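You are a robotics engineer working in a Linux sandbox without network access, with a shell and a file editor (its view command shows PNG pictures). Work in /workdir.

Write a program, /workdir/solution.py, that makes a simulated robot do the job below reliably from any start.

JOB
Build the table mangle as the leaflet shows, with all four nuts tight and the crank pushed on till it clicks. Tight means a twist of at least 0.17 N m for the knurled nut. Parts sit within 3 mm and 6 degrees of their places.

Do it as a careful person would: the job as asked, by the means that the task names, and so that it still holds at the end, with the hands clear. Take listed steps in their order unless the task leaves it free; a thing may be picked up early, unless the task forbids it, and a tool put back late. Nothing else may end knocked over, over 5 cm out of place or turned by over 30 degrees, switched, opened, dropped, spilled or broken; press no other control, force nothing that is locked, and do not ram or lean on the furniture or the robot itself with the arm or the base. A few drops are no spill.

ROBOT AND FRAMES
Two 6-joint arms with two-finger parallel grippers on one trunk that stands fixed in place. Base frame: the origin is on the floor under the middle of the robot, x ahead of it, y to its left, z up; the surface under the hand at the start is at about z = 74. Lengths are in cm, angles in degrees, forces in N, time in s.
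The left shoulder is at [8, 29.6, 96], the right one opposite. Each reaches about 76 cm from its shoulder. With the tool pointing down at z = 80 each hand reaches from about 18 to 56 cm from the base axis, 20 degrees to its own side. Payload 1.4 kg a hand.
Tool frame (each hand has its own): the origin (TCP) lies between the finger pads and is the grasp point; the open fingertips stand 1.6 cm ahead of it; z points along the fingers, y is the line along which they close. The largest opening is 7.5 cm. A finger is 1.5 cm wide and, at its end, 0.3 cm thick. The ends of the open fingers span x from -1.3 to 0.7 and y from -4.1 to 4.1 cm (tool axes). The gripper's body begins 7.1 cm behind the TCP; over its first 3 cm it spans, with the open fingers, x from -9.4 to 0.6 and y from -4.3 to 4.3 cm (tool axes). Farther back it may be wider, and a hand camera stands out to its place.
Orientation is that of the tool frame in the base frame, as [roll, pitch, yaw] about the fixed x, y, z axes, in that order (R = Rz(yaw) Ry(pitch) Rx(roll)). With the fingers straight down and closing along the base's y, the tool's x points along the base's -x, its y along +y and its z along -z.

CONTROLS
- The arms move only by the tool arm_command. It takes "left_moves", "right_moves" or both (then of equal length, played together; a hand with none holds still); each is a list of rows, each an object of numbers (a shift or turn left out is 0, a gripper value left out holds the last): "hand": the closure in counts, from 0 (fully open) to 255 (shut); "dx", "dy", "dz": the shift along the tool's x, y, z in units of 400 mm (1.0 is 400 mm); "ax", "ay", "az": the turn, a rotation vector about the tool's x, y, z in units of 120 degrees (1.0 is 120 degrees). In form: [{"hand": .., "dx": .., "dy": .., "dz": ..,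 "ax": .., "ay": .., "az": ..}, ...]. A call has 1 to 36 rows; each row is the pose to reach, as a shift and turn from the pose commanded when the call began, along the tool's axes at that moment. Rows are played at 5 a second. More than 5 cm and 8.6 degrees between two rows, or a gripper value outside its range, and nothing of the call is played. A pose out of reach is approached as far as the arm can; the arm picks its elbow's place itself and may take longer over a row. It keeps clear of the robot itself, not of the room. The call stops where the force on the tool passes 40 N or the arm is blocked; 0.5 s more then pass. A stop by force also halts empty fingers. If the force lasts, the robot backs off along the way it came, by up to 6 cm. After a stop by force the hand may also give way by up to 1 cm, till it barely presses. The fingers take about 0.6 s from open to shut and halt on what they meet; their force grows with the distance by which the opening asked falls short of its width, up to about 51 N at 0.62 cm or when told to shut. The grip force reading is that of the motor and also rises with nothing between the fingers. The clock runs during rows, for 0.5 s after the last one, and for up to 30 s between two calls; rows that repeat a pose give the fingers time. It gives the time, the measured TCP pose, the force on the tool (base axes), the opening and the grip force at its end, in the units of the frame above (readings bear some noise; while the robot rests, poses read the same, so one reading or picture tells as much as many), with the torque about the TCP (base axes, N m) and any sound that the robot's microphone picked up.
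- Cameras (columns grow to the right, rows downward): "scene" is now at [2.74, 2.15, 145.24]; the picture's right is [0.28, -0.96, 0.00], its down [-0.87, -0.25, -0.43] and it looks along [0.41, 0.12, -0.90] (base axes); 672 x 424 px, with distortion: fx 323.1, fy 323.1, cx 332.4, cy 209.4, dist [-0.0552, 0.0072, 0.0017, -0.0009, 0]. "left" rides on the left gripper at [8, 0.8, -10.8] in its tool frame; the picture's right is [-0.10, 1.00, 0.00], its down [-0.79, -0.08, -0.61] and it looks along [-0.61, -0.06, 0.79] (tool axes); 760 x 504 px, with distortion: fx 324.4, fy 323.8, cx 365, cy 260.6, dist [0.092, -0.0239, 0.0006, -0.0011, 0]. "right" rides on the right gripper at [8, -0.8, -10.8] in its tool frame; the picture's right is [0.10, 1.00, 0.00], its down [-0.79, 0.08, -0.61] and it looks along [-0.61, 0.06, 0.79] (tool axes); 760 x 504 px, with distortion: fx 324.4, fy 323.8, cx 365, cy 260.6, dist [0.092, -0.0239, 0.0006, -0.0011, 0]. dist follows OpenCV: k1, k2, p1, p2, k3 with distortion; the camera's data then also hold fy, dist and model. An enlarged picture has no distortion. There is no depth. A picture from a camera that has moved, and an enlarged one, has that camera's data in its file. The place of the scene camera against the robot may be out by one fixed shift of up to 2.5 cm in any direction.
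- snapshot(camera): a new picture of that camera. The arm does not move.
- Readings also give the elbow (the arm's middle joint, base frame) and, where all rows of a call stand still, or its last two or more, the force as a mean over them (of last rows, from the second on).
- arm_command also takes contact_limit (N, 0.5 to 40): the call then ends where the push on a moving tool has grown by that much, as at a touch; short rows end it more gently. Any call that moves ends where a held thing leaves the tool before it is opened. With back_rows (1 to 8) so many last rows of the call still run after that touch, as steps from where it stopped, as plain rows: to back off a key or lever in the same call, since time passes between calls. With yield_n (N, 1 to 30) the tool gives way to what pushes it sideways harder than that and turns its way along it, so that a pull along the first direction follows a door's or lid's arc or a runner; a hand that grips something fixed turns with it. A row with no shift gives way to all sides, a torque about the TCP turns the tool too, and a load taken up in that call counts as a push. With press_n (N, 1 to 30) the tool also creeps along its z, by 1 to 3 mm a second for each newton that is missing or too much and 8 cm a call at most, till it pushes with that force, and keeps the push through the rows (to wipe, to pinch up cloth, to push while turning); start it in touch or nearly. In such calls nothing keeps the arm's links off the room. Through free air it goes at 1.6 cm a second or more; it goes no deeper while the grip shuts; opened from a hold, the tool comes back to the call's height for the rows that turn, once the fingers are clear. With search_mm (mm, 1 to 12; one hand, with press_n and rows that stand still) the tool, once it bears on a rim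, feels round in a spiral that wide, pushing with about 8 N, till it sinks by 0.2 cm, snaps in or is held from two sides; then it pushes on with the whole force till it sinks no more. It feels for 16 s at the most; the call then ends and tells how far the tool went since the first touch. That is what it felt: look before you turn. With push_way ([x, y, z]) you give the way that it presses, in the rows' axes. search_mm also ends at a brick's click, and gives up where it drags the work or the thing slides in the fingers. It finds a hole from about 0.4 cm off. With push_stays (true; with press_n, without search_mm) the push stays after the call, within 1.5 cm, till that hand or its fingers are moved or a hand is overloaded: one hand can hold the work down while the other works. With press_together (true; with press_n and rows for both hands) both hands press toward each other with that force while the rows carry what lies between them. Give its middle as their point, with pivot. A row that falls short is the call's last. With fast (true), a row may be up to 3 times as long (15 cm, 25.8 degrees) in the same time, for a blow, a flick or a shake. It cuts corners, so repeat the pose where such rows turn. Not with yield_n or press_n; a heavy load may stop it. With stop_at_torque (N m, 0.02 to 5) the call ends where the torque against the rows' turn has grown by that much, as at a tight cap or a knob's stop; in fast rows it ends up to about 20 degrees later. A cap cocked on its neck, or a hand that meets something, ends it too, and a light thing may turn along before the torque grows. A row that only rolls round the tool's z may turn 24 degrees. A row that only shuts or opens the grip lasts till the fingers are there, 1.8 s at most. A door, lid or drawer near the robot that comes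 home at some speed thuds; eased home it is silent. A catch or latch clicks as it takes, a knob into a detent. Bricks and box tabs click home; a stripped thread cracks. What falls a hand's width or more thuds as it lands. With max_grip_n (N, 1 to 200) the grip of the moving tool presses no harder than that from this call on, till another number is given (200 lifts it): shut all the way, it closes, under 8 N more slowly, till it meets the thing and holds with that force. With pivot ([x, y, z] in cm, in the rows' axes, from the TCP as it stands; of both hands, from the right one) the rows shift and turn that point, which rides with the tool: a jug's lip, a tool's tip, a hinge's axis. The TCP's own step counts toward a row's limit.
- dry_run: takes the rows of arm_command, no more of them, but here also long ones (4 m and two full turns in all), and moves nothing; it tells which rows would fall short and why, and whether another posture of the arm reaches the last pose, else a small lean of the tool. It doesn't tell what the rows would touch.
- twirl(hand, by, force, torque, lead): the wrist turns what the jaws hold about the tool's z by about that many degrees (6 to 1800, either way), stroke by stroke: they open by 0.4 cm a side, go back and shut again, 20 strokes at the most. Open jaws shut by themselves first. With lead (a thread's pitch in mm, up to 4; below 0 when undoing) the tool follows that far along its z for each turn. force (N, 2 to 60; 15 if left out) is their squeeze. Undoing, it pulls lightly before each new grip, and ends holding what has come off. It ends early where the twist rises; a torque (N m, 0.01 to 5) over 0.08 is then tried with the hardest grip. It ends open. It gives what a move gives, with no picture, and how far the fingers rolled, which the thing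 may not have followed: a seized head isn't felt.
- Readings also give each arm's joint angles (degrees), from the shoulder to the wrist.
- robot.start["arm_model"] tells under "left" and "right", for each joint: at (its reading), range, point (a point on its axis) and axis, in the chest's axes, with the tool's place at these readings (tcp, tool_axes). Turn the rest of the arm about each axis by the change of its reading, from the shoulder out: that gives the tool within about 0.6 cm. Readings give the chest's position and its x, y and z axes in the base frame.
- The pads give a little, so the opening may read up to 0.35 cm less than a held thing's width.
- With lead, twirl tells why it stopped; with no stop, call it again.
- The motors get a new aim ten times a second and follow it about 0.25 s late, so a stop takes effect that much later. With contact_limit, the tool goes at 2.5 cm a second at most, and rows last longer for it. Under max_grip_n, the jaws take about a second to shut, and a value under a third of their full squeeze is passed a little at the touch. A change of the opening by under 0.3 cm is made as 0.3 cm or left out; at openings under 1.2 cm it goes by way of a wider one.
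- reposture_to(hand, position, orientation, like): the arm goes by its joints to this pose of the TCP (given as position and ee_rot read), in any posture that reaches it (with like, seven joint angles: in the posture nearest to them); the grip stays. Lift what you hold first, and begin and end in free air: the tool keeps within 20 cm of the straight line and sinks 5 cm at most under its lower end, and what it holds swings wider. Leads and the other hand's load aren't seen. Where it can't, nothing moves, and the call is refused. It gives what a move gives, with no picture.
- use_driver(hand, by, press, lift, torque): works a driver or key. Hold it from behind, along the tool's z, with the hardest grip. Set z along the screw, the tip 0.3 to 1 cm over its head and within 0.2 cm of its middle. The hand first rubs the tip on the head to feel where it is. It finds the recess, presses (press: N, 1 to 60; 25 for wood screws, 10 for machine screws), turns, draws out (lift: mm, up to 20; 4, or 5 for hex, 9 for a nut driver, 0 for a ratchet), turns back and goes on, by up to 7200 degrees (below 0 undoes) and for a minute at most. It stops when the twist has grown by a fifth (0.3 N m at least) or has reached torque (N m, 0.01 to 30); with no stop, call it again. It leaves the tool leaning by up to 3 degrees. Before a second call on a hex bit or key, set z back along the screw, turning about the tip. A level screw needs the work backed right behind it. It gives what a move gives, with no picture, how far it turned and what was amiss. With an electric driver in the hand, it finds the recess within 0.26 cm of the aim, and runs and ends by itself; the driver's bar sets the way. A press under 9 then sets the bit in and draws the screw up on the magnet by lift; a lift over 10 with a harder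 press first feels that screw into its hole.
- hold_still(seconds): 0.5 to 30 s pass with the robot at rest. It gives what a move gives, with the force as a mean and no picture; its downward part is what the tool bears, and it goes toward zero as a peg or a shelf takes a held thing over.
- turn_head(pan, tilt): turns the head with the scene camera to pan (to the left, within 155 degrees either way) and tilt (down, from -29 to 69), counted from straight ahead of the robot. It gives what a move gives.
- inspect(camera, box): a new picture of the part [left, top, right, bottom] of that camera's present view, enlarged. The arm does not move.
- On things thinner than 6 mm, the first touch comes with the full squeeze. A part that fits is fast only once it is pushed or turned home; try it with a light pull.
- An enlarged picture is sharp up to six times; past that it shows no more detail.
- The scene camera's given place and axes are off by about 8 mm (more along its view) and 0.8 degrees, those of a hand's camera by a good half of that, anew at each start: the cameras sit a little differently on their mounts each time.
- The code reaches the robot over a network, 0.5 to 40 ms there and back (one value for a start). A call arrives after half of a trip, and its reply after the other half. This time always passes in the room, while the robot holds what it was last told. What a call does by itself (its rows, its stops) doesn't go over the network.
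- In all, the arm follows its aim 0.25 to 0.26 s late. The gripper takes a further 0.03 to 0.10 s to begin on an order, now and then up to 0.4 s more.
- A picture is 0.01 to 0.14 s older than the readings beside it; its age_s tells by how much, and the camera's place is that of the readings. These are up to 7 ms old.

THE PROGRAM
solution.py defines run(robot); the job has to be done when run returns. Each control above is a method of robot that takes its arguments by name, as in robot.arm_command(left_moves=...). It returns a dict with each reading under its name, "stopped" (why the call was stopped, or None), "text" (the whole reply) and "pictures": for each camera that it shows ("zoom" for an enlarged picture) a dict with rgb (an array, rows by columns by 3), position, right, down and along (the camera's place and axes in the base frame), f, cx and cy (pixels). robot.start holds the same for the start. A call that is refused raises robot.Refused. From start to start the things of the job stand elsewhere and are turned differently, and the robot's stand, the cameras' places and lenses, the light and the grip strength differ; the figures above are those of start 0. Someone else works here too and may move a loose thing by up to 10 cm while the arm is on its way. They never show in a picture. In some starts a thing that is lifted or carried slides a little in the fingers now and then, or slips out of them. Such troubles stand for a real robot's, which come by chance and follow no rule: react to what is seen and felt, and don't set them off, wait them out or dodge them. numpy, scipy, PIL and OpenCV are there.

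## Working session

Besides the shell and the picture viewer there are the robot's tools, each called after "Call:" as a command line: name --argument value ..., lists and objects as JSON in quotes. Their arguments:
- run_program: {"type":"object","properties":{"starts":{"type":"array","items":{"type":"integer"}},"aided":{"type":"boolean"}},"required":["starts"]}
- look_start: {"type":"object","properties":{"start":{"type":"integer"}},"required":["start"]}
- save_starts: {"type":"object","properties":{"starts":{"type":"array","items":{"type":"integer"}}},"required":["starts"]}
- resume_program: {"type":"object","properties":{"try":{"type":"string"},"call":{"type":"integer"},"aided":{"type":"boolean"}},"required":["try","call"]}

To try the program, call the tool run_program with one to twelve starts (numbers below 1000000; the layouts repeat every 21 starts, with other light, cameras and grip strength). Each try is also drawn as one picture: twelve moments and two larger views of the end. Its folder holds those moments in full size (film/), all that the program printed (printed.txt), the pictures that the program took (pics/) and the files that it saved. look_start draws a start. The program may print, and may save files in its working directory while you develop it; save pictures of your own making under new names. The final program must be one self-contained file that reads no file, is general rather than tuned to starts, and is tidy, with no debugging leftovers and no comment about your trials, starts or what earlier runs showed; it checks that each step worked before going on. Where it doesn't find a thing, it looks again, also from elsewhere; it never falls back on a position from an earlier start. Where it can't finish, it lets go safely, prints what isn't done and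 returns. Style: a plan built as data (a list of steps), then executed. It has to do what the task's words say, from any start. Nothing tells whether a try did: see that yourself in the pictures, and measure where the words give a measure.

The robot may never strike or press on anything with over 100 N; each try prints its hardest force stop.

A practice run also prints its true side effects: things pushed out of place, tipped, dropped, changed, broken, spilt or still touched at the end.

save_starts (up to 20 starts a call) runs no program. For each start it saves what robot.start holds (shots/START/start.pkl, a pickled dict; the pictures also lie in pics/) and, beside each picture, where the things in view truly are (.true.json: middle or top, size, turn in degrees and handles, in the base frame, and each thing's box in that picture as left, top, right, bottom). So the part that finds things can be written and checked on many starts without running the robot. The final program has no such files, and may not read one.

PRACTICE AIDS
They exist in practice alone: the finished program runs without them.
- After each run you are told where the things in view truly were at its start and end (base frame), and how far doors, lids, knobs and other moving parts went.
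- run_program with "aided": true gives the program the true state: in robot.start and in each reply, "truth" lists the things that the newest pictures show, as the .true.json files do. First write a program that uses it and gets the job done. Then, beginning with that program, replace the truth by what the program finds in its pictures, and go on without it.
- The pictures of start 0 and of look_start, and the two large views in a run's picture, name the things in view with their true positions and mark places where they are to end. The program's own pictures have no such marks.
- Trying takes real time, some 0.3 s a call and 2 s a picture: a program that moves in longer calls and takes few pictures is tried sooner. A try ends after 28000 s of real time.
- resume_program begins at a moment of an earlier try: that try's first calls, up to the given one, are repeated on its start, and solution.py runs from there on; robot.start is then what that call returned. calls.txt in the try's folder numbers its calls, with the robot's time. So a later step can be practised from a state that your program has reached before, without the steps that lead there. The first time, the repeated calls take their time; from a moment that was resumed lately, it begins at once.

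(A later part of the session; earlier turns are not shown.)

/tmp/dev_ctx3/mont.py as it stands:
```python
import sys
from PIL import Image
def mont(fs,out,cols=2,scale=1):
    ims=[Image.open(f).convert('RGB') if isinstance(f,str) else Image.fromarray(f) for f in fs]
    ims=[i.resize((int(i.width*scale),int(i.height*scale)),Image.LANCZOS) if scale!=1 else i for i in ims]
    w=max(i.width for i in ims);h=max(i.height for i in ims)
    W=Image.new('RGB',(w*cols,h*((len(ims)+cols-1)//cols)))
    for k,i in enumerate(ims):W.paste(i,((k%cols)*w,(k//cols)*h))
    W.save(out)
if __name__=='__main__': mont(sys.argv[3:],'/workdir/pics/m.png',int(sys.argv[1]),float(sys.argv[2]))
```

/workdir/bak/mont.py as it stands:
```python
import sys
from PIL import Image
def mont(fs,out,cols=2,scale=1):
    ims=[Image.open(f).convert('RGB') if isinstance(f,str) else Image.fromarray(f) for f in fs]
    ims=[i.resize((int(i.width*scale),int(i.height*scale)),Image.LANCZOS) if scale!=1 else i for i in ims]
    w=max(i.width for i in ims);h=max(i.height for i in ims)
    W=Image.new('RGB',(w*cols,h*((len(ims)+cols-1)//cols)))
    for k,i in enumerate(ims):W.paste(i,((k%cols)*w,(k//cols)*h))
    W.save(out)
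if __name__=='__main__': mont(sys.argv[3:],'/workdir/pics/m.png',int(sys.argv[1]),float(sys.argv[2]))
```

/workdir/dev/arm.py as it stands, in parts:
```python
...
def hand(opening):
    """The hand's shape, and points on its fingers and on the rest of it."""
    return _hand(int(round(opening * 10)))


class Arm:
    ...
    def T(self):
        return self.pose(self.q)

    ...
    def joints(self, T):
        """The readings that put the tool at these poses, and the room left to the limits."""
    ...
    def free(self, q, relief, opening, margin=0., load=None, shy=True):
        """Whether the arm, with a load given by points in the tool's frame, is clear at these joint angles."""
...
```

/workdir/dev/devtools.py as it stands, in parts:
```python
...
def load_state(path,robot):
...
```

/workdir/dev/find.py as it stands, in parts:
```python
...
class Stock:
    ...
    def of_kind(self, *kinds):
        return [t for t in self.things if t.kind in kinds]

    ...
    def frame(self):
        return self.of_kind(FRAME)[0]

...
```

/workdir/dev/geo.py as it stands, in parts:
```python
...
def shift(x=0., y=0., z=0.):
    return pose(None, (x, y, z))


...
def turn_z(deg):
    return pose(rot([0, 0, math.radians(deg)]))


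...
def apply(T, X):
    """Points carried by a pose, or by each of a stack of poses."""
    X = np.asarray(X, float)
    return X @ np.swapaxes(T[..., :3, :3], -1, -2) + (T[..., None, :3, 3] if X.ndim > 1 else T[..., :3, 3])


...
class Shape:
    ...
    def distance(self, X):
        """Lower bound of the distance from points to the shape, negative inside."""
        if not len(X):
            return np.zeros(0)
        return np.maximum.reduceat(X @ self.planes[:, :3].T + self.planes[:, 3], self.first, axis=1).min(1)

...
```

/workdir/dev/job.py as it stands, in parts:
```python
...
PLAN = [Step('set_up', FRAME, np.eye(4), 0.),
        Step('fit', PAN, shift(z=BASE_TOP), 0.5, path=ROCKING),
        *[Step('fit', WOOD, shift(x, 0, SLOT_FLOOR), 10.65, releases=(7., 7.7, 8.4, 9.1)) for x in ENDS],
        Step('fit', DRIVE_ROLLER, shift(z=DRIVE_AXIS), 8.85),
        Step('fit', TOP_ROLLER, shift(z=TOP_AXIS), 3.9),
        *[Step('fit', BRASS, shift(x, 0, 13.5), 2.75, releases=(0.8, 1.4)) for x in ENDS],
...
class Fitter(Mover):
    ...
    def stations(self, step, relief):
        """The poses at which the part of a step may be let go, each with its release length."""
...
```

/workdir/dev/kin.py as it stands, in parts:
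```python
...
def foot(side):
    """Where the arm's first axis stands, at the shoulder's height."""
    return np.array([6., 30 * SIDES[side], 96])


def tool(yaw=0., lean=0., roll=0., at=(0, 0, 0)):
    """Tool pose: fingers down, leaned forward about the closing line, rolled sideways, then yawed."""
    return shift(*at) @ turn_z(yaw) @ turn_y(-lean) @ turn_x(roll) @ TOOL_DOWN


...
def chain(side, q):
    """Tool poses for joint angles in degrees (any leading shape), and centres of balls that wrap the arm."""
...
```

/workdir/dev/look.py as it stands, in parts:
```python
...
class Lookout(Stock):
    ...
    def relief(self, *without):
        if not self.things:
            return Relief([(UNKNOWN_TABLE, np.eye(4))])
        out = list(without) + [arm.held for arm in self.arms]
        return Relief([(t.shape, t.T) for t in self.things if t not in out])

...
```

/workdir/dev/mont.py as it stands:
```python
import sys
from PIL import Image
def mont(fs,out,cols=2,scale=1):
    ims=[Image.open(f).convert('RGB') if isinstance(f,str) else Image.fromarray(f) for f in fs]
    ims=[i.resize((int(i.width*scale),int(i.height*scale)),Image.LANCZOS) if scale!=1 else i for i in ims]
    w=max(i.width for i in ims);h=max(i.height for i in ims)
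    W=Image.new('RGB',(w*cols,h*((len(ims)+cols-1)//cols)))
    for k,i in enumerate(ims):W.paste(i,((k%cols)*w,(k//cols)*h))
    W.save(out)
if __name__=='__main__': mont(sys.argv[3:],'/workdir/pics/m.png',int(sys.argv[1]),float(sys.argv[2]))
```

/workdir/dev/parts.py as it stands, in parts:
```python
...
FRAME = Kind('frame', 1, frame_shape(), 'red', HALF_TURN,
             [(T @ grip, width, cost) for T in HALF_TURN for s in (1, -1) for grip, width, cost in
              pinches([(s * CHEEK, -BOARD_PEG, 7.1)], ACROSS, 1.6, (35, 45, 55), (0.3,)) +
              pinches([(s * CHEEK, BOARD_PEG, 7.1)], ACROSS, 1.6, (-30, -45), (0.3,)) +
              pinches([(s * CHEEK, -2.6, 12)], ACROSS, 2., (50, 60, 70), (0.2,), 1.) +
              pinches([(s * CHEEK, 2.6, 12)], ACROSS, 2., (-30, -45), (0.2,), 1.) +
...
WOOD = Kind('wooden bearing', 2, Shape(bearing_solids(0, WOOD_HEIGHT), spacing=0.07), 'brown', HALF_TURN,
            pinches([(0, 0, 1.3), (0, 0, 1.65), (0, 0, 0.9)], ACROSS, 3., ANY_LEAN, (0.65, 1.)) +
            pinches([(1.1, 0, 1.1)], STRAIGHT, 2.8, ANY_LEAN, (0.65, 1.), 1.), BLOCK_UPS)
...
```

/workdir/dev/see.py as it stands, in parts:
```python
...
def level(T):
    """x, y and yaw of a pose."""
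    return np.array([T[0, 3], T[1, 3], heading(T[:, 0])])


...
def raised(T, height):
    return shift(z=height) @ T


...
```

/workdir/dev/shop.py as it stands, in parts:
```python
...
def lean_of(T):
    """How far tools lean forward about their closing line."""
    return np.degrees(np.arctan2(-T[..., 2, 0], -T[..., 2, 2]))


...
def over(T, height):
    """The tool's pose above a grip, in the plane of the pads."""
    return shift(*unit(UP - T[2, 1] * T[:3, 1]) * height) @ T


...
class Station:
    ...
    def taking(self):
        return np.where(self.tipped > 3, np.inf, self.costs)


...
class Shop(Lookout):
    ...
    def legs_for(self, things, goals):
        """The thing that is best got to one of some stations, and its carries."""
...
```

```bash
cd /workdir; W=150 ./L 043_start33 1529 1571 ' (refine|sided|room|rest|side|held) ' | cut -c1-140; W=150 ./L 043_start37 1506 1540 ' (refine|sided|room|rest|side|held) '| cut -c1-140
```

```text
c1529 STATE 21 t=2712 real=4430
c1529 STEP 22 click crank
c1529 poke right 1.79 [-.88 -.21 -.43] [.16 -.98 .14]
c1532 frame .66 [-.09 -.14 -.34 .04 0 .24] merits [112.87 112.96 112.87 112.79 112.82] #536
c1535 poked 0 .58 [.29 -.17 -.30] 1.09 False
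c1536 poked 3.00 .46 [.27 .08 .04] .75 False
c1537 poked 3.57 1.52 [.27 .17 .06] .75 False
c1538 poked 4.90 1.27 [.21 .20 .11] .74 False
c1539 poked 4.59 1.10 [.21 .18 .08] .74 False
c1540 poked 4.37 1.60 [.20 .18 .08] .74 False
c1541 poked 5.00 1.40 [.20 .19 .09] .74 False
c1542 poked 4.75 .88 [.19 .18 .09] .74 False
c1543 poked 4.10 .64 [.20 .19 .12] .58 False
c1544 poked 3.80 .86 [.19 .22 .06] .62 False
c1545 poked 4.07 1.67 [.17 .20 .07] .62 False
c1546 poked 5.09 2.57 [.10 .26 .05] .87 False
c1547 poked 6.21 2.03 [.07 .28 .01] 1.04 False
c1548 poked 5.54 2.72 [.06 .27 -.05] .83 False
c1549 poked 6.40 3.13 [.02 .30 -.02] .83 False
c1550 poked 6.91 4.89 [-.02 .34 -.07] 1.19 False
c1551 poked 9.11 4.46 [-.07 .33 -.13] 1.30 False
c1552 poked 8.58 5.54 [-.15 .33 -.15] 1.21 False
c1553 poked 9.93 7.35 [-.18 .36 -.16] 1.48 False
c1554 poked 12.19 9.16 [-.20 .38 -.24] 1.57 False
c1555 poked 14.45 9.99 [-.25 .47 -.21] 1.62 False
c1556 poked 15.49 12.44 [-.28 .46 -.34] 2.21 False
c1557 poked 18.49 13.06 [-.34 .52 -.38] 2.27 False
c1558 poked 19.33 14.72 [-.38 .57 -.49] 2.34 False
c1559 REPLY arm_command {} t: 2750.7 | heard: snap
c1559 poked 21.41 15.66 [-.78 .98 -.13] 2.59 True
c1569 frame .59 [-.14 -.08 .33 .12 .18 .11] merits [150.78 135.25 151.74 128.63 150.82] #537
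c1569 fitted crank .43 [-.08 -.12 .14 0 -.48 .22] #538
c1569 verify .43 (-.02 .20 .53)
c1570   TRUE drive roller [.98 .07 8.20] 90 tilt 90 [5.30 11.00]
c1571 STATE 22 t=2773 real=4584
c1506 STATE 21 t=2716 real=4375
c1506 STEP 22 click crank
c1506 poke right .60 [-.96 .10 -.26] [-.18 -.94 .29]
c1513 frame .60 [.12 -.30 .15 -.08 .30 .60] merits [150.25 150.51 149.74 148.58 149.84] #566
c1516 poked 0 4.01 [.19 -.11 -.01] .49 False
c1517 poked 3.00 6.60 [.11 -.12 .02] .35 False
c1518 poked 6.00 7.42 [-.02 -.14 .01] .70 False
c1519 poked 9.00 3.64 [-.32 -.08 .12] .55 False
c1520 poked 7.55 5.44 [-.57 -.02 .19] .66 False
c1521 poked 9.80 11.28 [-.73 -.03 .18] .73 False
c1522 poked 12.80 17.15 [-.92 -.08 .19] .91 False
c1523 REPLY arm_command {} t: 2744.4 | heard: snap
c1523 poked 15.80 20.11 [-1.09 -.09 .24] 1.00 True
c1534 frame .67 [-.34 .27 -.16 -.07 -.18 -.29] merits [215.70 151.19 261.78 216.27 204.34] #567
c1534 fitted crank .57 [-.17 -.08 .16 0 -.08 .29] #569
c1534 verify .57 (-.15 .18 .30)
c1535   TRUE drive roller [1.02 -.02 8.20] 90 tilt 90 [5.30 11.00]
c1536 STATE 22 t=2772 real=4465
```

```bash
cd /workdir/dev; cat > t8.py <<'E'
from h1 import *
class R: start={}
shop=load_state('043_start30/state_2.pkl',R);arm=shop.left
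print(level(shop.frame.T),[(t.kind.name,t.centre) for t in shop.of_kind(WOOD)])
print(arm.q, shop.right.q, shop.right.T[:3,3])
E
python3 t8.py; cd ..; W=200 ./L 043_start30 597 640 ' (refine|sided|room|rest|side|held) ' | head -20
```

```text
[  38.26   17.37 -142.79] [('wooden bearing', array([ 34.85, -16.19,  75.88])), ('wooden bearing', array([28.38,  9.84, 80.65]))]
[-43.88  -9.78 106.31  77.39  90.77   1.61] [ 54.58  36.66  67.25  66.78  61.34 -69.58] [28.81  9.3  92.86]
c597 STATE 2 t=1164 real=1880
c597 STEP 3 fit wood
c597 legs wood 1 11.52 left leans 43.92 44.77 [34.85 -16.19 75.88] [48.37 24.98 86.97]
c600 TROUBLE no free way for the left arm
c600 legs wood 1 11.52 left leans 43.92 44.77 [34.85 -16.19 75.88] [48.37 24.98 86.97]
c600 TROUBLE no free way for the left arm
c600 legs wood 1 11.52 left leans 43.92 44.77 [34.85 -16.19 75.88] [48.37 24.98 86.97]
c600 TROUBLE no free way for the left arm
c600 legs wood 1 11.52 left leans 43.92 44.77 [34.85 -16.19 75.88] [48.37 24.98 86.97]
c600 TROUBLE no free way for the left arm
c600 legs wood 1 11.52 left leans 43.92 44.77 [34.85 -16.19 75.88] [48.37 24.98 86.97]
c600 TROUBLE no free way for the left arm
c600 legs wood 1 11.52 left leans 43.92 44.77 [34.85 -16.19 75.88] [48.37 24.98 86.97]
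c600 TROUBLE no free way for the left arm
c600 FAILED 3 no free way for the left arm
c600 Traceback (most recent call last):
  File "solution.py", line 3135, in run
    try: f(robot)
         ~^^^^^^^
  File "solution.py", line 3186, in run
```

```bash
cd /workdir/dev; cat >> t8.py <<'E'
import pickle
rec=None
other=shop.right
swing=-45
T = tool(swing, 8, 0, foot('right') + apply(turn_z(swing), (21, 0, 5)))
other.commanded=other.measured=chain('right',other.joints(T)[0])[0]
step=PLAN[3]
things=[t for t in shop.of_kind(WOOD) if t.place is None]
st=shop.stations(step,shop.relief(*things))
thing,start,legs,cost=shop.legs_for(things,list(st))
k,g,_,end=legs[0];kind=WOOD
thing.T = thing.T @ kind.turns[np.argmin(start.taking()[k, :, g])]
goalT=over(thing.T@kind.grips[g],6)
arm=shop.arms[k];q,room=arm.joints(goalT);print(q,room,goalT[:3,3])
for rel in (shop.relief(),shop.relief(thing)):
  for op in (arm.opening,4.6):
    print([bool(arm.free(q,rel,op,m,None,sh)) for sh in (True,False) for m in (2,1.2,.6,.3,0)],op)
for h in (0,1.5,3.5,6): print(arm.joints(raised(thing.T@kind.grips[g],h)),arm.joints(over(thing.T@kind.grips[g],h)))
E
python3 t8.py
```

```text
[  38.26   17.37 -142.79] [('wooden bearing', array([ 34.85, -16.19,  75.88])), ('wooden bearing', array([28.38,  9.84, 80.65]))]
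[-43.88  -9.78 106.31  77.39  90.77   1.61] [ 54.58  36.66  67.25  66.78  61.34 -69.58] [28.81  9.3  92.86]
[ 44.88  81.72  13.45  72.43  42.7  -40.72] -4.786319021308373 [ 37.6  -15.99  82.22]Traceback (most recent call last):
  File "/workdir/dev/t8.py", line 21, in <module>
    for op in (arm.opening,4.6):
               ^^^^^^^^^^^
  File "/workdir/dev/arm.py", line 85, in opening
    return min(FULL_OPENING, max(0., self['width']))
                                     ~~~~^^^^^^^^^
  File "/workdir/dev/arm.py", line 68, in __getitem__
    return self.reply[f'{self.side}_{name}']
           ~~~~~~~~~~^^^^^^^^^^^^^^^^^^^^^^^
KeyError: 'left_width'
```

```bash
cd /workdir; for r in 043_start33 043_start37; do tail -22 runs/$r/log.txt | grep -E 'TRUE' | cut -c1-110; ls runs/$r | grep -v state_; done; cat dev/see.py | sed -n '/^def best_fit/,/^class/p' | head -60
```

```text
c1570   TRUE drive roller [0.98 0.07 8.20] 90.00 tilt 90 [5.30 11.00]
c1577   TRUE mangle frame [0.00 0.00 10.70] -180.00 tilt 0 [0.00 21.40]
c1577   TRUE drip pan [0.14 -0.04 2.40] 0.00 tilt 0 [1.40 3.40]
c1577   TRUE drive roller [0.98 0.07 8.20] 90.00 tilt 90 [5.30 11.00]
c1577   TRUE top roller [-0.09 -0.05 13.10] 90.00 tilt 90 [10.20 16.00]
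c1577   TRUE wooden bearing [-12.57 -0.00 6.70] -180.00 tilt 0 [5.60 7.80]
c1577   TRUE brass bearing [12.52 0.09 15.60] -180.00 tilt 2 [13.50 17.80]
c1577   TRUE coil spring [12.39 0.13 17.80] 135.00 tilt 2 [16.50 19.10]
c1577   TRUE feed board [0.09 7.07 9.00] -180.00 tilt 0 [8.40 9.60]
c1577   TRUE wooden bearing [12.52 0.09 6.70] -180.00 tilt 0 [5.60 7.80]
c1577   TRUE brass bearing [-12.48 0.05 15.60] -180.00 tilt 2 [13.50 17.80]
c1577   TRUE coil spring [-12.48 0.05 17.80] -115.00 tilt 2 [16.50 19.10]
c1577   TRUE feed board [-0.00 -7.02 9.00] -180.00 tilt 0 [8.40 9.60]
c1577   TRUE top rail [-0.09 -0.05 21.20] -180.00 tilt 0 [19.30 23.10]
c1577   TRUE knurled nut [-12.50 -2.91 20.90] 27.00 tilt 0 [20.10 21.70]
c1577   TRUE knurled nut [12.51 -2.86 20.90] 113.00 tilt 0 [20.10 21.70]
c1577   TRUE knurled nut [-12.51 2.86 20.90] -49.00 tilt 0 [20.10 21.70]
calls.txt
dbg
film
film.png
log.txt
pics
printed.txt
rec.pkl
solution.py
c1535   TRUE drive roller [1.02 -0.02 8.20] 90.00 tilt 90 [5.30 11.00]
c1542   TRUE mangle frame [0.00 0.00 10.70] -180.00 tilt 0 [0.00 21.40]
c1542   TRUE drip pan [0.02 -0.10 2.40] 0.00 tilt 0 [1.40 3.40]
c1542   TRUE drive roller [1.02 -0.02 8.20] 90.00 tilt 90 [5.30 11.00]
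c1542   TRUE top roller [-0.30 -0.05 13.10] 90.00 tilt 90 [10.20 16.00]
c1542   TRUE wooden bearing [-12.59 0.01 6.70] 0.00 tilt 0 [5.60 7.80]
c1542   TRUE brass bearing [12.41 -0.15 15.60] 0.00 tilt 2 [13.50 17.80]
c1542   TRUE coil spring [12.48 0.07 17.80] 163.00 tilt 2 [16.50 19.10]
c1542   TRUE feed board [-0.02 7.00 9.00] 0.00 tilt 0 [8.40 9.60]
c1542   TRUE wooden bearing [12.40 -0.05 6.70] -180.00 tilt 0 [5.60 7.80]
c1542   TRUE brass bearing [-12.59 0.01 15.60] -180.00 tilt 2 [13.50 17.80]
c1542   TRUE coil spring [-12.61 0.11 17.80] -147.00 tilt 2 [16.50 19.10]
c1542   TRUE feed board [-0.18 -7.04 9.00] -180.00 tilt 0 [8.40 9.60]
c1542   TRUE top rail [0.02 -0.10 21.20] 0.00 tilt 0 [19.30 23.10]
c1542   TRUE knurled nut [-12.58 -2.93 20.90] 177.00 tilt 0 [20.10 21.70]
c1542   TRUE knurled nut [-12.51 2.97 20.90] -59.00 tilt 0 [20.10 21.70]
c1542   TRUE knurled nut [12.50 2.81 20.90] -120.00 tilt 0 [20.10 21.70]
calls.txt
dbg
film
film.png
log.txt
pics
printed.txt
rec.pkl
solution.py
def best_fit(views, shape, starts, hold, tolerance, cover=(), keep=6, fine=0.06, anchor=None):
    """Fits a shape from the most promising starting poses, held to each of them or to one anchor.

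    Returns the score, the pose and its information."""
    if len(starts) > keep:
        starts = sorted(starts, key=lambda T: -edge_score(views, shape, T, tolerance, cover, 120))[:keep]
    reaches, priors = np.geomspace(3 * tolerance, 2.5 * fine, 4), [(T if anchor is None else anchor, hold) for T in starts]
    fits = [fit_pose(views, shape, T, reaches, prior, cover, 300)[0] for T, prior in zip(starts, priors)]
    k = int(np.argmax([edge_score(views, shape, T, fine, cover) for T in fits])) if len(fits) > 1 else 0
    T, information = fit_pose(views, shape, fits[k], (2.5 * fine, 1.7 * fine), priors[k], cover, 900)
    return edge_score(views, shape, T, fine, cover), T, information


def stitch(wide, pictures, f=880.):
    """One sharp view from enlarged parts of a wide picture, evened out in brightness."""
    views, whole = [View(p) for p in pictures], View(wide)
    lo = np.min([-v.c * f / v.f for v in views], 0)
    size = tuple(int(n) for n in np.max([(v.size - 1 - v.c) * f / v.f for v in views], 0) - lo)
    total, weight = np.zeros(size[::-1] + (3,), np.float32), np.zeros(size[::-1], np.float32)
    glare = np.zeros(size[::-1], bool)
    for v in views:
        uv = np.stack(np.meshgrid(*[np.arange(10, n - 10, 6.) for n in v.size]), -1)
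        a = sample(cv2.blur(v.rgb, (7, 7)), uv) + 1.
        b = sample(cv2.blur(whole.rgb, (3, 3)), (uv - v.c) * whole.f / v.f + whole.c) + 1.
        usable = (np.maximum(a, b).max(-1) < 245) & (a.min(-1) > 40)
        gain = np.float32(0.85 * (np.median((b / a)[usable], 0) if usable.sum() > 50 else 1))
        M = np.c_[np.eye(2) * f / v.f, -lo - v.c * f / v.f]
        inset = cv2.distanceTransform(np.pad(v.valid[1:-1, 1:-1], 1), cv2.DIST_L1, 3)
        w = cv2.warpAffine(inset.clip(0, 20) ** 2, M, size)
        total += cv2.warpAffine(v.rgb, M, size, flags=cv2.INTER_CUBIC, borderMode=cv2.BORDER_REPLICATE) * w[..., None] * gain
        weight += w
        glare |= cv2.warpAffine(v.glare.astype(np.uint8), M, size) > 0
    rgb = (total / np.maximum(weight, 1e-3)[..., None]).clip(0, 255).astype(np.uint8)
    view = View(dict(pictures[0], rgb=rgb, f=f, cx=-lo[0], cy=-lo[1]))
    view.valid, view.glare = (weight > 0.5).astype(np.uint8), glare
    return view


def table_grid(step, lo=(-25, -75), hi=(105, 115)):
    x, y = np.meshgrid(np.arange(lo[0], hi[0], step), np.arange(lo[1], hi[1], step), indexing='ij')
    return np.stack([x, y, 0 * x + TABLE], -1)


def lookup(image, uv):
    ij = np.round(uv).astype(int)
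    return image[..., np.clip(ij[..., 1], 0, image.shape[-2] - 1), np.clip(ij[..., 0], 0, image.shape[-1] - 1)]


class Scan:
```

```bash
cd /workdir/dev; cat ../runs/043_start33/printed.txt | head; ls ../runs/043_start33/pics | tail -8; rm -f ../pics/m.png; python3 mont.py 2 1 ../runs/043_start33/dbg/537.jpg ../runs/043_start33/dbg/538.jpg ../runs/043_start37/dbg/568.jpg ../runs/043_start37/dbg/569.jpg
```

```text
964_zoom.json
964_zoom.png
968_zoom.json
968_zoom.png
980_zoom.json
980_zoom.png
992_zoom.json
992_zoom.png
```

View /workdir/pics/m.png

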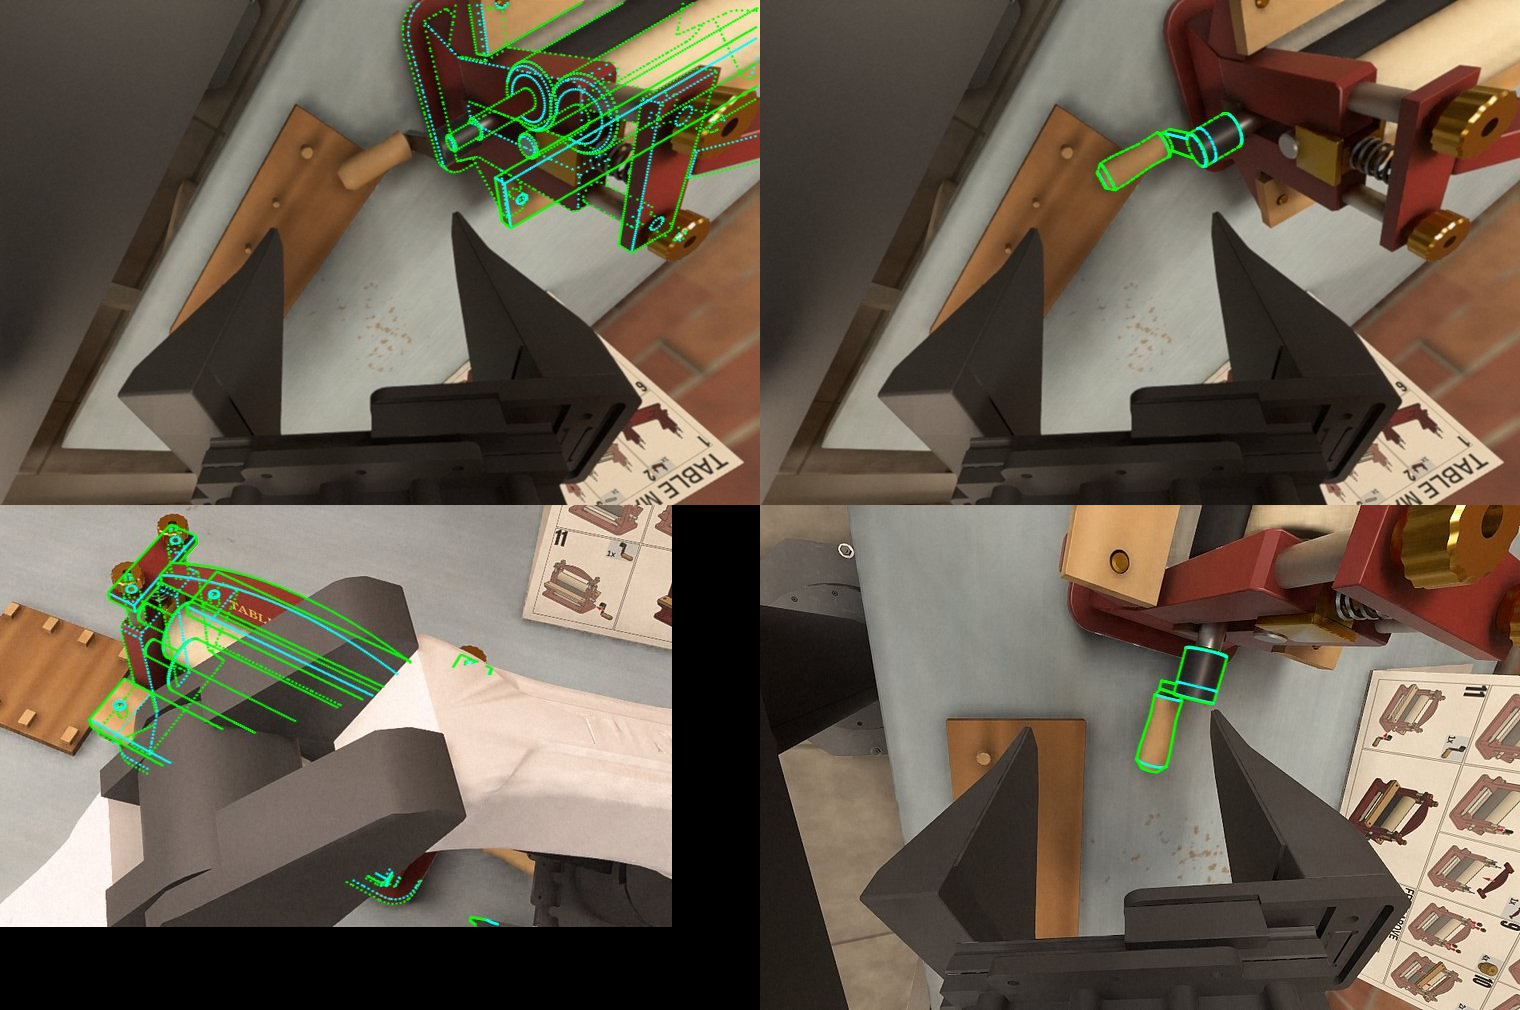

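```bash
cd /workdir; grep -n -E 'drag|frame grip|REPLY|way ' runs/043_start30/log.txt | head -40 | sed 's/^[0-9]*://; s/-0\.00/0/g; s/0\.00/0/g; s/ 0\./ ./g; s/-0\./-./g; s/\[0\./[./g' | cut -c1-150; cd dev; python3 - <<'E'
from h1 import *
for g,w,c in list(zip(FRAME.grips,FRAME.widths,FRAME.costs))[:len(FRAME.grips)//2]:
    print(g[:3,3],round(float(lean_of(g))),w,c,'body %.2f'%min(FRAME.shape.distance(apply(g@shift(z=-k),hand(w+1.1)[2])).min() for k in (0,1,2,3,4)),'finger %.2f'%FRAME.shape.distance(apply(g,hand(w+1.1)[1])).min())
E
```

```text
c118 way [(4, 150, 22), (4, 180, 14), (6, -105, 10)] ['top rail', 'knurled nut', 'brass bearing', 'spring']
c135 way [(4, 150, 22), (4, 180, 12), (6, -120, 10)] ['top rail', 'brass bearing', 'spring']
c150 way [(4, 150, 22), (4, 180, 12), (6, -120, 10)] ['top rail', 'brass bearing']
c167 way [(4, 150, 22), (4, 180, 12), (6, -120, 10)] ['top rail']
c202 way [(4, 150, 22), (4, 180, 12), (6, -120, 10)] []
c211 frame grip left 35 1.99 [.01 -.04 -.04 .18 -.15 -.15] [-1.50 .30 .40]
c213 drag -11.50 9.81 [12.80 -10 1.40] [.33 .56 .19] 1.99 [-.23 .37 -.26] [.71 .40 .06] TRUE [.18 -.18 .07] -.58 tilt 0
c215 drag -11.67 8.78 [12.20 -12.70 -.30] [.60 -.17 .57] 1.99 [-.17 -.09 -.29] [.33 -.24 .22] TRUE [.21 -.65 .06] -.27 tilt 0
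c217 drag -12.05 7.82 [9.30 -12.60 .70] [.82 -.41 .62] 1.99 [-.31 -.33 -.31] [.16 .43 -.32] TRUE [.16 -1.05 .04] .10 tilt 0
c219 drag -12.52 6.88 [9.00 -13.00 -.40] [.74 -.49 .51] 1.99 [-.40 -.55 -.31] [.04 .41 -.51] TRUE [.04 -1.27 .03] -.50 tilt 0
c221 drag -13.06 6.00 [11.80 -11.70 .30] [.92 -.06 .49] 1.99 [-.53 -.58 -.33] [-.13 .43 -.87] TRUE [.05 -1.33 .01] -1.09 tilt 0
c223 drag -13.59 5.19 [9.90 -10.90 .80] [.70 -.51 .43] 1.99 [-.49 -.59 -.33] [-.20 .78 -1.21] TRUE [.21 -1.34 0] -.71 tilt 0
c225 drag -14.14 4.51 [11.00 -11.40 .30] [.72 -.56 .41] 1.99 [-.45 -.52 -.31] [-.14 .64 -1.33] TRUE [.33 -1.29 -.02] -1.37 tilt 0
c227 drag -14.67 3.98 [11.70 -10 .10] [.50 -.30 .17] 1.99 [-.33 -.47 -.32] [.01 .53 -1.23] TRUE [.51 -1.31 -.04] -1.10 tilt 0
c229 drag -15.21 3.60 [14.00 -7.30 -.70] [-.12 -.44 -.15] 1.99 [-.24 -.37 -.28] [-.08 .35 -1.38] TRUE [.66 -1.19 -.05] -1.93 tilt 0
c231 drag -15.72 3.36 [19.30 -6.30 -1.50] [-.32 .05 -.52] 1.99 [-.16 -.39 -.30] [-.37 -.19 -1.30] TRUE [.77 -1.15 -.07] -1.87 tilt 0
c233 drag -16.22 3.26 [22.80 -6.70 -1.30] [-.21 .54 -.61] 1.99 [-.05 -.33 -.32] [-.20 -.22 -.94] TRUE [.95 -1.21 -.09] -1.94 tilt 0
c235 drag -16.71 3.28 [23.50 -7.40 -3.20] [-.27 .57 -.65] 2.03 [-.04 -.21 -.36] [.05 -.53 -.52] TRUE [.99 -1.07 -.11] -2.16 tilt 0
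c242 dragged [.82 -.66 -1.69] TRUE [.10 -.30 -.20] -.57 tilt 0
c242 way [(4, 165, 14), (6, -105, 12), (2, 165, 4)] []
c250 frame grip left 35 1.99 [-.19 .07 .02 .24 -.03 -.29] [-2.80 .30 0]
c252 drag -19.12 -.48 [6.10 -.50 6.80] [.51 -.94 .62] 1.99 [-.54 -.07 -.34] [-.14 1.37 -.25] TRUE [.13 -.10 .03] .25 tilt 0
c254 drag -18.97 -.21 [25.10 -2.90 -1.80] [-.35 .58 -.29] 1.99 [.07 -.02 -.39] [.05 .65 1.10] TRUE [1.03 .03 .02] 1.01 tilt 0
c256 drag -19.18 .07 [25.70 -1.80 -.30] [-.33 .69 -.31] 2.03 [.12 .20 -.40] [.64 .10 1.76] TRUE [1.07 .13 0] .59 tilt 0
c258 drag -19.35 .36 [28.90 .10 -2.70] [-.51 .98 -.35] 2.03 [.30 .28 -.39] [.97 -.08 2.33] TRUE [1.24 .30 -.01] 1.02 tilt 0
c260 drag -19.61 .66 [24.80 -.40 -1.40] [-.51 .79 -.13] 2.03 [.29 .44 -.37] [.97 .14 2.25] TRUE [1.24 .44 -.02] 1.28 tilt 0
c262 drag -19.81 .96 [28.60 -1.20 -1.70] [-.26 1.06 -.24] 2.03 [.47 .48 -.37] [1.40 .20 2.69] TRUE [1.47 .55 -.03] 1.40 tilt 0
c264 drag -20.11 1.25 [26.10 -1.50 0] [-.22 .95 -.01] 2.03 [.65 .46 -.39] [1.59 .29 3.13] TRUE [1.62 .64 -.05] 2.37 tilt 0
c266 drag -20.52 1.56 [27.40 -1.20 -.30] [-.44 1.04 -.04] 2.03 [.61 .47 -.37] [1.49 .30 3.26] TRUE [1.59 .70 -.06] 2.20 tilt 0
c273 dragged [1.56 1.11 1.50] TRUE [0 -.43 -.20] -.12 tilt 0
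c273 way [(7, 165, 4), (6, -105, 16)] []
c284 frame grip right 15 1.57 [.10 .03 -.38 -.09 .22 -.04] [-2.90 -6.20 1.70]
c286 drag -16.19 -1.73 [11.00 -3.60 -.60] [.78 -.41 -.14] 1.57 [-.57 -.09 -.08] [-.37 1.08 .38] TRUE [.07 .18 .08] -.23 tilt 0
c288 drag -16.39 -1.99 [19.90 -4.80 1.00] [1.49 .45 .39] 1.65 [.36 -.19 -.11] [.19 -.77 1.05] TRUE [.87 .33 .06] 1.72 tilt 0
c290 drag -17.10 -2.16 [22.40 .60 .50] [.42 .86 .43] 1.65 [.48 -.05 -.18] [.26 -1.22 .19] TRUE [1.25 .41 .05] 1.54 tilt 0
c297 dragged [1.07 -.50 .67] TRUE [0 .30 -.20] -.02 tilt 0
c297 way [(6, -120, 8), (6, -105, 8)] []
c297 way [(6, -135, 2), (6, -105, 14)] []
c308 frame grip left 18 1.57 [-.14 -.10 .08 .06 .04 .10] [2.50 2.10 .10]
c310 drag -15.36 -6.58 [11.90 5.40 0] [.06 -.25 .35] 1.57 [-.57 -.30 -.06] [-.59 1.09 -.30] TRUE [.02 .01 -.04] .15 tilt 0
[12.5  -7.21  7.32] 35 1.6 0.0 body -0.25 finger 0.49
[12.5  -7.25  7.28] 45 1.6 0.0 body 1.44 finger 0.55
[12.5  -7.27  7.23] 55 1.6 0.0 body 2.12 finger 0.57
[12.5   7.11  7.38] -30 1.6 0.0 body 0.59 finger 0.49
[12.5   7.18  7.35] -45 1.6 0.0 body 3.05 finger 0.57
[12.5  -2.79 12.09] 50 2.0 1.0 body 0.47 finger 0.58
[12.5  -2.8  12.06] 60 2.0 1.0 body 1.21 finger 0.58
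[12.5  -2.81 12.02] 70 2.0 1.0 body 1.72 finger 0.58
[12.5   2.66 12.2 ] -30 2.0 1.0 body 1.34 finger 0.58
[12.5   2.71 12.18] -45 2.0 1.0 body 2.59 finger 0.58
[-12.23   2.45  11.9 ] 50 3.1 1.5 body 0.46 finger -0.26
[-12.17   2.45  11.97] 62 3.1 1.5 body 1.00 finger -0.02
[-12.54   2.45  13.97] 40 3.1 2.0 body 0.63 finger 0.23
[12.46  2.45 12.03] -35 3.1 1.5 body 1.86 finger -0.00
[12.46  2.45 12.04] -45 3.1 1.5 body 2.66 finger 0.13
[-12.5   -7.21   7.32] 35 1.6 0.0 body -0.25 finger 0.49
[-12.5   -7.25   7.28] 45 1.6 0.0 body 1.44 finger 0.55
[-12.5   -7.27   7.23] 55 1.6 0.0 body 2.12 finger 0.57
[-12.5    7.11   7.38] -30 1.6 0.0 body 0.59 finger 0.49
[-12.5    7.18   7.35] -45 1.6 0.0 body 3.05 finger 0.57
[-12.5   -2.79  12.09] 50 2.0 1.0 body 0.47 finger 0.58
[-12.5   -2.8   12.06] 60 2.0 1.0 body 1.21 finger 0.58
[-12.5   -2.81  12.02] 70 2.0 1.0 body 1.72 finger 0.58
[-12.5    2.66  12.2 ] -30 2.0 1.0 body 1.34 finger 0.58
[-12.5    2.71  12.18] -45 2.0 1.0 body 2.59 finger 0.58
[-12.23  -2.45  11.9 ] 50 3.1 1.5 body 0.28 finger -0.26
[-12.17  -2.45  11.97] 62 3.1 1.5 body 1.00 finger -0.02
[-12.54  -2.45  13.97] 40 3.1 2.0 body 0.63 finger 0.23
[12.46 -2.45 12.03] -35 3.1 1.5 body 1.86 finger -0.00
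[12.46 -2.45 12.04] -45 3.1 1.5 body 2.62 finger 0.13
```

```bash
cd /workdir; W=150 ./L 043_start30 308 350 ' (refine|sided|room|rest|side|held|frame \.|frame 0) ' | head -30; W=150 ./L 043_start32 268 460 ' (refine|sided|room|rest|side|held|frame|missing|identify|small) ' | head -50
```

```text
c308 frame grip left 18 1.57 [-.14 -.10 .08 .06 .04 .10] [2.50 2.10 .10]
c310 drag -15.36 -6.58 [11.90 5.40 0] [.06 -.25 .35] 1.57 [-.57 -.30 -.06] [-.59 1.09 -.30] TRUE [.02 .01 -.04] .15 tilt 0
c311 REPLY arm_command {} t: 643.0 | left hand out of reach, approached as far as the arm can: row 19 (row 19: the arm would meet the robot's body; sh
c312 drag -15.52 -6.53 [13.50 23.20 14.20] [-.47 .69 -.80] 1.65 [.71 .88 -.14] [1.32 -.94 -2.60] TRUE [1.20 .49 -.05] -3.70 tilt 0
c318 frame .79 [.01 .12 -.18 .12 .77 .63] merits [31.39 13.16 13.18 23.67 29.65] #45
c319 dragged [1.03 .95 -3.64] TRUE [.15 -.17 -.20] -.23 tilt 0
c319 ways 1.75 2
c319 way [(6, -105, 14), (2, 180, 6)] []
c319 ways 1.77 1
c319 way [(4, -105, 14)] []
c323 frame .65 [.08 .10 -.19 .65 .32 -.31] merits [26.26 26.40 26.02 26.33 26.41] #46
c326 frame .68 [.03 -.01 .04 -.01 -.08 .01] merits [27.03] #47
c328 frame grip left 35 1.99 [-.08 .07 0 -.29 -.02 .14] [3.50 .20 .60]
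c330 drag -7.62 -13.68 [7.00 5.30 -2.30] [.17 .01 .13] 1.99 [-.32 -.19 0] [-.76 .87 .07] TRUE [-.01 -.18 -.05] .07 tilt 0
c332 drag -8.27 -13.67 [2.90 25.70 12.90] [-.85 -.40 -.12] 2.06 [-.08 .50 -.08] [1.05 -.20 -.02] TRUE [.39 .31 -.04] -1.14 tilt 0
c334 drag -9.01 -14.09 [9.30 24.30 6.90] [-.80 .51 -.49] 2.03 [-.03 .29 -.03] [.54 .23 .49] TRUE [.45 .54 -.04] -.23 tilt 0
c336 drag -9.57 -14.48 [3.20 20.70 3.10] [-1.22 -.78 .25] 2.03 [.13 .24 .01] [.21 .05 1.31] TRUE [.36 .81 -.03] .79 tilt 0
c338 drag -10.01 -14.92 [4.20 28.60 13.80] [-1.23 -.04 -.15] 2.03 [.24 .47 -.01] [.19 .04 1.81] TRUE [.53 1.22 -.03] 1.96 tilt 0
c340 drag -10.42 -15.52 [2.80 32.70 15.70] [-1.27 -.03 -.01] 2.03 [.23 .53 -.13] [.34 .73 2.85] TRUE [.34 1.68 -.02] 3.29 tilt 0
c341 REPLY arm_command {} t: 711.8 | stops so far: 1, the hardest at 40 N | stopped in row 9 (left hand): the force on the tool passed its limit at 40
c342 drag -10.75 -16.17 [-2.20 13.20 2.50] [-2.13 -.76 -.40] 1.99 [1.07 2.23 .13] [.27 -.01 1.27] TRUE [1.08 2.60 -.01] .78 tilt 0
c348 frame .65 [.24 .32 -.09 .62 .11 -.16] merits [25.94 25.22 10.93 26.11 26.01] #48
c349 dragged [1.86 4.32 -2.60] TRUE [.20 -.42 -.20] -.26 tilt 0
c349 ways .84 0
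c349 way [] []
c349 crank end [38.20 18.02 37.26] [7.84 9.94 20] 37.78
c349 crank end [38.20 18.02 -142.74] [3.14 9.33 .34] 32.81
c350 STATE 0 t=729 real=1183
c350 STEP 1 fit drip pan
c350 legs drip pan 1 3.22 left leans 15.00 15.00 [34.86 66.55 75.00] [38.20 18.02 75.40]
c268 STATE 0 t=538 real=888
c268 STEP 1 fit drip pan
c268 legs drip pan 1 .90 left leans .01 0 [38.28 64.28 75.00] [45.66 18.01 75.40]
c272 confirm drip pan .77 1.00
c277 gripped drip pan 5.47 18.60 [.05 -.04 .06 .24 .03 -.16]
c298 small
c298 nudge drip pan .76 left [.69 3.94 0] [-2.65 -12.05 1.43] [.09 -.20 -.98]
c304 confirm drip pan .61 .19
c308 nudged [.93 3.79 .01] [.10 -2.00 3.70]
c309 TROUBLE no grip is to be had on the drip pan
c323 small
c323 nudge drip pan .94 left [-.69 3.94 0] [1.86 -11.12 1.06] [.48 -.21 -.85]
c328 confirm drip pan .57 1.00
c332 nudged [-.52 4.10 .01] [2.50 -1.50 .10]
c333 TROUBLE no grip is to be had on the drip pan
c346 small
c346 nudge drip pan 1.29 left [3.06 2.57 0] [-4.49 -3.94 1.03] [.30 .33 -.89]
c351 confirm drip pan .61 1.00
c355 nudged [3.42 2.97 -.24] [-2.30 .80 .80]
c356 TROUBLE no grip is to be had on the drip pan
c369 small
c369 nudge drip pan .64 left [-.69 -3.94 0] [1.83 11.49 .93] [.29 .06 -.96]
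c373 confirm drip pan .66 .48
c377 nudged [-.87 -4.41 .01] [2.90 .70 -1.10]
c378 TROUBLE no grip is to be had on the drip pan
c391 small
c391 nudge drip pan .84 left [-.69 -3.94 0] [1.85 11.50 1.23] [.24 .42 -.88]
c395 confirm drip pan .59 .39
c399 nudged [-.54 -4.15 -.13] [-1.10 .20 1.10]
c400 TROUBLE no grip is to be had on the drip pan
c400 FAILED 1 no grip is to be had on the drip pan
c400 Traceback (most recent call last):
  File "solution.py", line 3135, in run
    try: f(robot)
         ~^^^^^^^
  File "solution.py", line 3186, in run
    do_steps(shop,robot,range(23),6)
    ~~~~~~~~^^^^^^^^^^^^^^^^^^^^^^^^
  File "solution.py", line 3172, in do_steps
    try: shop.persist(getattr(shop,PLAN[i].action),PLAN[i],tries=tries)
         ~~~~~~~~~~~~^^^^^^^^^^^^^^^^^^^^^^^^^^^^^^^^^^^^^^^^^^^^^^^^^^
  File "solution.py", line 3021, in persist
    raise Trouble(last)
<run_path>.Trouble: no grip is to be had on the drip pan

c400 END real=1170
```

```bash
cd /workdir; for r in runs/04[0-3]*; do grep -h -A3 -E 'fitted drip' $r/log.txt 2>/dev/null | grep -E 'fitted|verify|TRUE' | cut -c1-100 | sed "s|^|${r#runs/} |"; done | head -40; W=120 ./L 043_start30 350 480 ' (refine|sided|room|rest|side|frame|missing|identify|small) ' | head -40
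```

```text
040_start33 c287 fitted drip pan 0.57 [0.01 -0.07 0.11 -0.16 -0.19 -0.31] #26
040_start33 c287 verify 0.57 (0.15 0.07 0.40)
040_start33 c288   TRUE drip pan [0.13 -0.06 2.40] 0.00 tilt 0 [1.40 3.40]
041_start33 c293 fitted drip pan 0.60 [-0.04 -0.03 0.06 0.10 -0.49 -0.09] #29
041_start33 c293 verify 0.60 (0.15 0.06 0.51)
041_start33 c294   TRUE drip pan [0.13 -0.06 2.40] 0.00 tilt 0 [1.40 3.40]
043_start30 c550 fitted drip pan 0.63 [0.01 -0.06 0.04 -0.07 -0.28 -0.18] #145
043_start30 c550 verify 0.63 (0.09 0.06 0.34)
043_start30 c551   TRUE drip pan [-0.08 0.06 2.40] -180.00 tilt 0 [1.40 3.40]
043_start33 c282 fitted drip pan 0.63 [-0.05 -0.06 0.04 -0.16 -0.61 -0.10] #68
043_start33 c282 verify 0.63 (0.16 0.09 0.64)
043_start33 c283   TRUE drip pan [0.14 -0.04 2.40] 0.00 tilt 0 [1.40 3.40]
043_start37 c251 fitted drip pan 0.62 [0.02 -0.02 0.06 1.35 0.03 0.03] #65
043_start37 c251 verify 0.62 (0.13 0.04 1.35)
043_start37 c252   TRUE drip pan [0.02 -0.10 2.40] 0.00 tilt 0 [1.40 3.40]
c350 STATE 0 t=729 real=1183
c350 STEP 1 fit drip pan
c350 legs drip pan 1 3.22 left leans 15.00 15.00 [34.86 66.55 75.00] [38.20 18.02 75.40]
c355 confirm drip pan .78 .83
c360 gripped drip pan 5.49 17.50 [-.01 .33 .05 -.30 -.16 .20]
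c365 held drip pan .39 [-.11 0 -.21 -.02 1.87 -.04] #51
c366 held drip pan .47 [.22 0 -.62 -.02 2.55 -.04] #54
c366   ERR drip pan [.38 .03 .58] tilt 2.42 [0]
c366 align drip pan 7.17 1.29 [-.26 .35 7.88 -.06 2.11 .34] 
c371 held drip pan .38 [.34 0 -.53 .01 .79 .04] #57
c372 held drip pan .44 [.16 0 -.44 .01 1.21 .05] #60
c372   ERR drip pan [.20 .03 .29] tilt .99 [2]
c372 align drip pan 1.70 .64 [.22 .17 1.39 .16 -1.34 -.05] 
c377 held drip pan .35 [.14 -.01 -.41 .01 1.09 .13] #63
c377 held drip pan .38 [.08 0 -.58 0 2.74 -.03] #64
c377 held drip pan .37 [.20 0 -.44 .01 1.00 .04] #65
c378   ERR drip pan [.27 .03 .39] tilt .31 [1]
c378 align drip pan .85 .15 [-.09 .21 .99 -.06 -.08 -.39] 
c381 held drip pan .35 [.14 -.01 -.41 .01 1.06 .15] #68
c381 held drip pan .38 [.08 0 -.58 .01 2.70 -.01] #69
c381 held drip pan .37 [.24 0 -.47 .02 .86 .06] #70
c382   ERR drip pan [.18 .05 .38] tilt .38 [1]
c382 align drip pan .85 .12 [-.06 .12 .78 .34 -.27 .11] 
c384 rocked [.10 -.40 .43 -.87 -.37 .05] [-3.20 .20 18.00]
c387 held drip pan .56 [.11 -.01 -.40 -.05 .92 -.17] #73
c388 held drip pan .51 [.03 0 -.40 -.01 1.17 -.06] #76
c388   ERR drip pan [.10 .06 .06] tilt .40 [1]
c388 align drip pan 1.70 .21 [.18 -.03 1.56 -.55 .05 .08] 
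c391 held drip pan .55 [.01 -.03 -.36 0 .95 -.05] #79
c392   ERR drip pan [.09 .09 -.01] tilt .59 [1]
c392 align drip pan .85 .24 [.11 .02 .89 .30 -.08 .48] 
c395 held drip pan .55 [.01 -.03 -.36 0 .94 -.05] #82
c396   ERR drip pan [.11 .07 .02] tilt .41 [1]
c396 align drip pan .85 .13 [-.05 .01 .82 -.09 -.05 .38] 
c398 rocked [-.20 -.33 .26 -.74 .74 .13] [-4.40 2.10 13.90]
c399 held drip pan .43 [.01 -.02 -.36 -.02 -.13 -.01] #85
c399 held drip pan .50 [-.12 -.01 -.56 0 1.22 -.06] #86
c400   ERR drip pan [.13 .05 .26] tilt 1.26 [2]
c400 in? [-.19 -.28 .66 -.84 .88 .03]
c406 rocked [-.01 -.28 .43 -.45 -.40 -.15] [-5.00 2.20 21.60]
```

```bash
cd /workdir; W=125 ./L 043_start33 985 1112 ' (sided|room|rest|side|missing|identify|small|lower) ' | head -48
```

```text
c985 STATE 14 t=1796 real=2858
c985 STEP 15 fit nut
c985 legs nut 1 7.96 left leans 44.99 44.84 [48.85 -21.23 74.80] [47.09 31.79 94.88]
c988 refine nut .73 [.23 -.11 -.04] .04 #323
c988 confirm nut .78 1.00 knurled nut .76 .21
c991 refine nut .75 [.10 .09 .04] .03 #324
c993 gripped nut 2.21 58.00 [-.12 -.04 -.09 .16 -.03 .12]
c998 held nut .69 [-.11 0 .32 .03 -.44 -.01] #325
c999 frame .57 [-.17 .10 -.25 -.19 .47 .11] merits [323.51 323.30 323.72 323.97 323.17] #326
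c999   ERR nut [-.35 -.04 .03] tilt .20 [90, 0, 0]
c999 align nut 1.90 .50 [.24 .05 1.81 -.17 .20 -.58] 
c1003 held nut .69 [-.15 -.02 .39 .05 -.44 -.03] #328
c1004 frame .57 [.11 .01 -.07 -.01 .10 -.25] merits [318.92] #329
c1004   ERR nut [-.25 -.08 -.01] tilt .18 [90, 0, 0]
c1004 align nut 1.05 .20 [0 -.12 .97 -.15 .31 .51] 
c1008 held nut .69 [-.15 -.02 .39 .06 -.49 -.05] #331
c1009 frame .58 [.14 .03 -.03 .05 .01 -.31] merits [313.13] #332
c1009   ERR nut [-.32 -.02 0] tilt .43 [90, 0, 0]
c1009 align nut 1.05 .03 [-.16 -.14 .78 -.08 -.08 .08] 
c1014 held nut .66 [-.17 -.01 .41 .04 -.50 -.02] #334
c1015 frame .58 [-.06 -.08 .02 -.01 -.14 .11] merits [330.39 330.26 330.09 328.82 329.66] #335
c1015   ERR nut [-.35 0 -.02] tilt .83 [90, 0, 1]
c1015 align nut 2.02 .14 [-.10 -.27 1.96 -.45 -.51 -.10] 
c1019 held nut .68 [-.17 -.02 .42 .08 -.43 -.08] #337
c1020 frame .58 [-.04 -.04 0 .01 .08 -.20] merits [319.09] #338
c1020   ERR nut [-.37 -.10 -.07] tilt .13 [90, 0, 0]
c1020 align nut 1.05 .03 [-.19 -.10 1.01 -.02 .41 .16] 
c1035 held nut .69 [-.17 -.01 .41 .06 -.54 -.03] #340
c1036 frame .58 [-.07 .05 -.06 -.06 .20 .32] merits [325.56 325.42 325.68 326.34 325.70] #341
c1036   ERR nut [-.33 -.08 -.01] tilt .72 [90, 0, 0]
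c1036 align nut 1.92 .04 [.09 -.14 1.87 -.11 -.22 -.33] 
c1040 held nut .69 [-.17 -.02 .42 .09 -.51 -.09] #343
c1041 frame .57 [.07 0 -.03 -.03 .09 -.20] merits [317.61] #344
c1041   ERR nut [-.32 -.07 .03] tilt .23 [90, 0, 0]
c1041 align nut 1.05 .10 [-.07 .03 1.01 -.03 .36 .23] 
c1063 held nut .69 [-.17 -.01 .40 .05 -.58 -.01] #346
c1064 frame .58 [.05 -.02 .11 .07 -.31 .04] merits [322.58 322.32 322.76 322.73 322.37] #347
c1064   ERR nut [-.39 -.11 .03] tilt .91 [90, 0, 1]
c1064 align nut 1.90 .09 [.04 -.05 1.71 .12 -.63 .01] 
c1068 held nut .69 [-.17 -.02 .41 .08 -.44 -.09] #349
c1069 frame .59 [.01 0 0 .03 .07 -.26] merits [321.95] #350
c1069   ERR nut [-.36 -.12 0] tilt .28 [90, 0, 0]
c1069 align nut 1.05 .05 [-.19 -.08 .88 .29 .42 .32] 
c1091 held nut .67 [-.18 -.01 .42 .05 -.45 -.01] #352
c1092 frame .58 [-.12 -.01 -.06 -.07 .10 .46] merits [325.60 325.63 325.70 326.31 325.81] #353
c1092   ERR nut [-.35 -.06 -.04] tilt .60 [90, 0, 0]
c1092 align nut 1.90 .10 [.03 -.29 1.84 -.02 -.16 -.42] 
c1096 held nut .69 [-.19 -.02 .43 .07 -.44 -.06] #355
```

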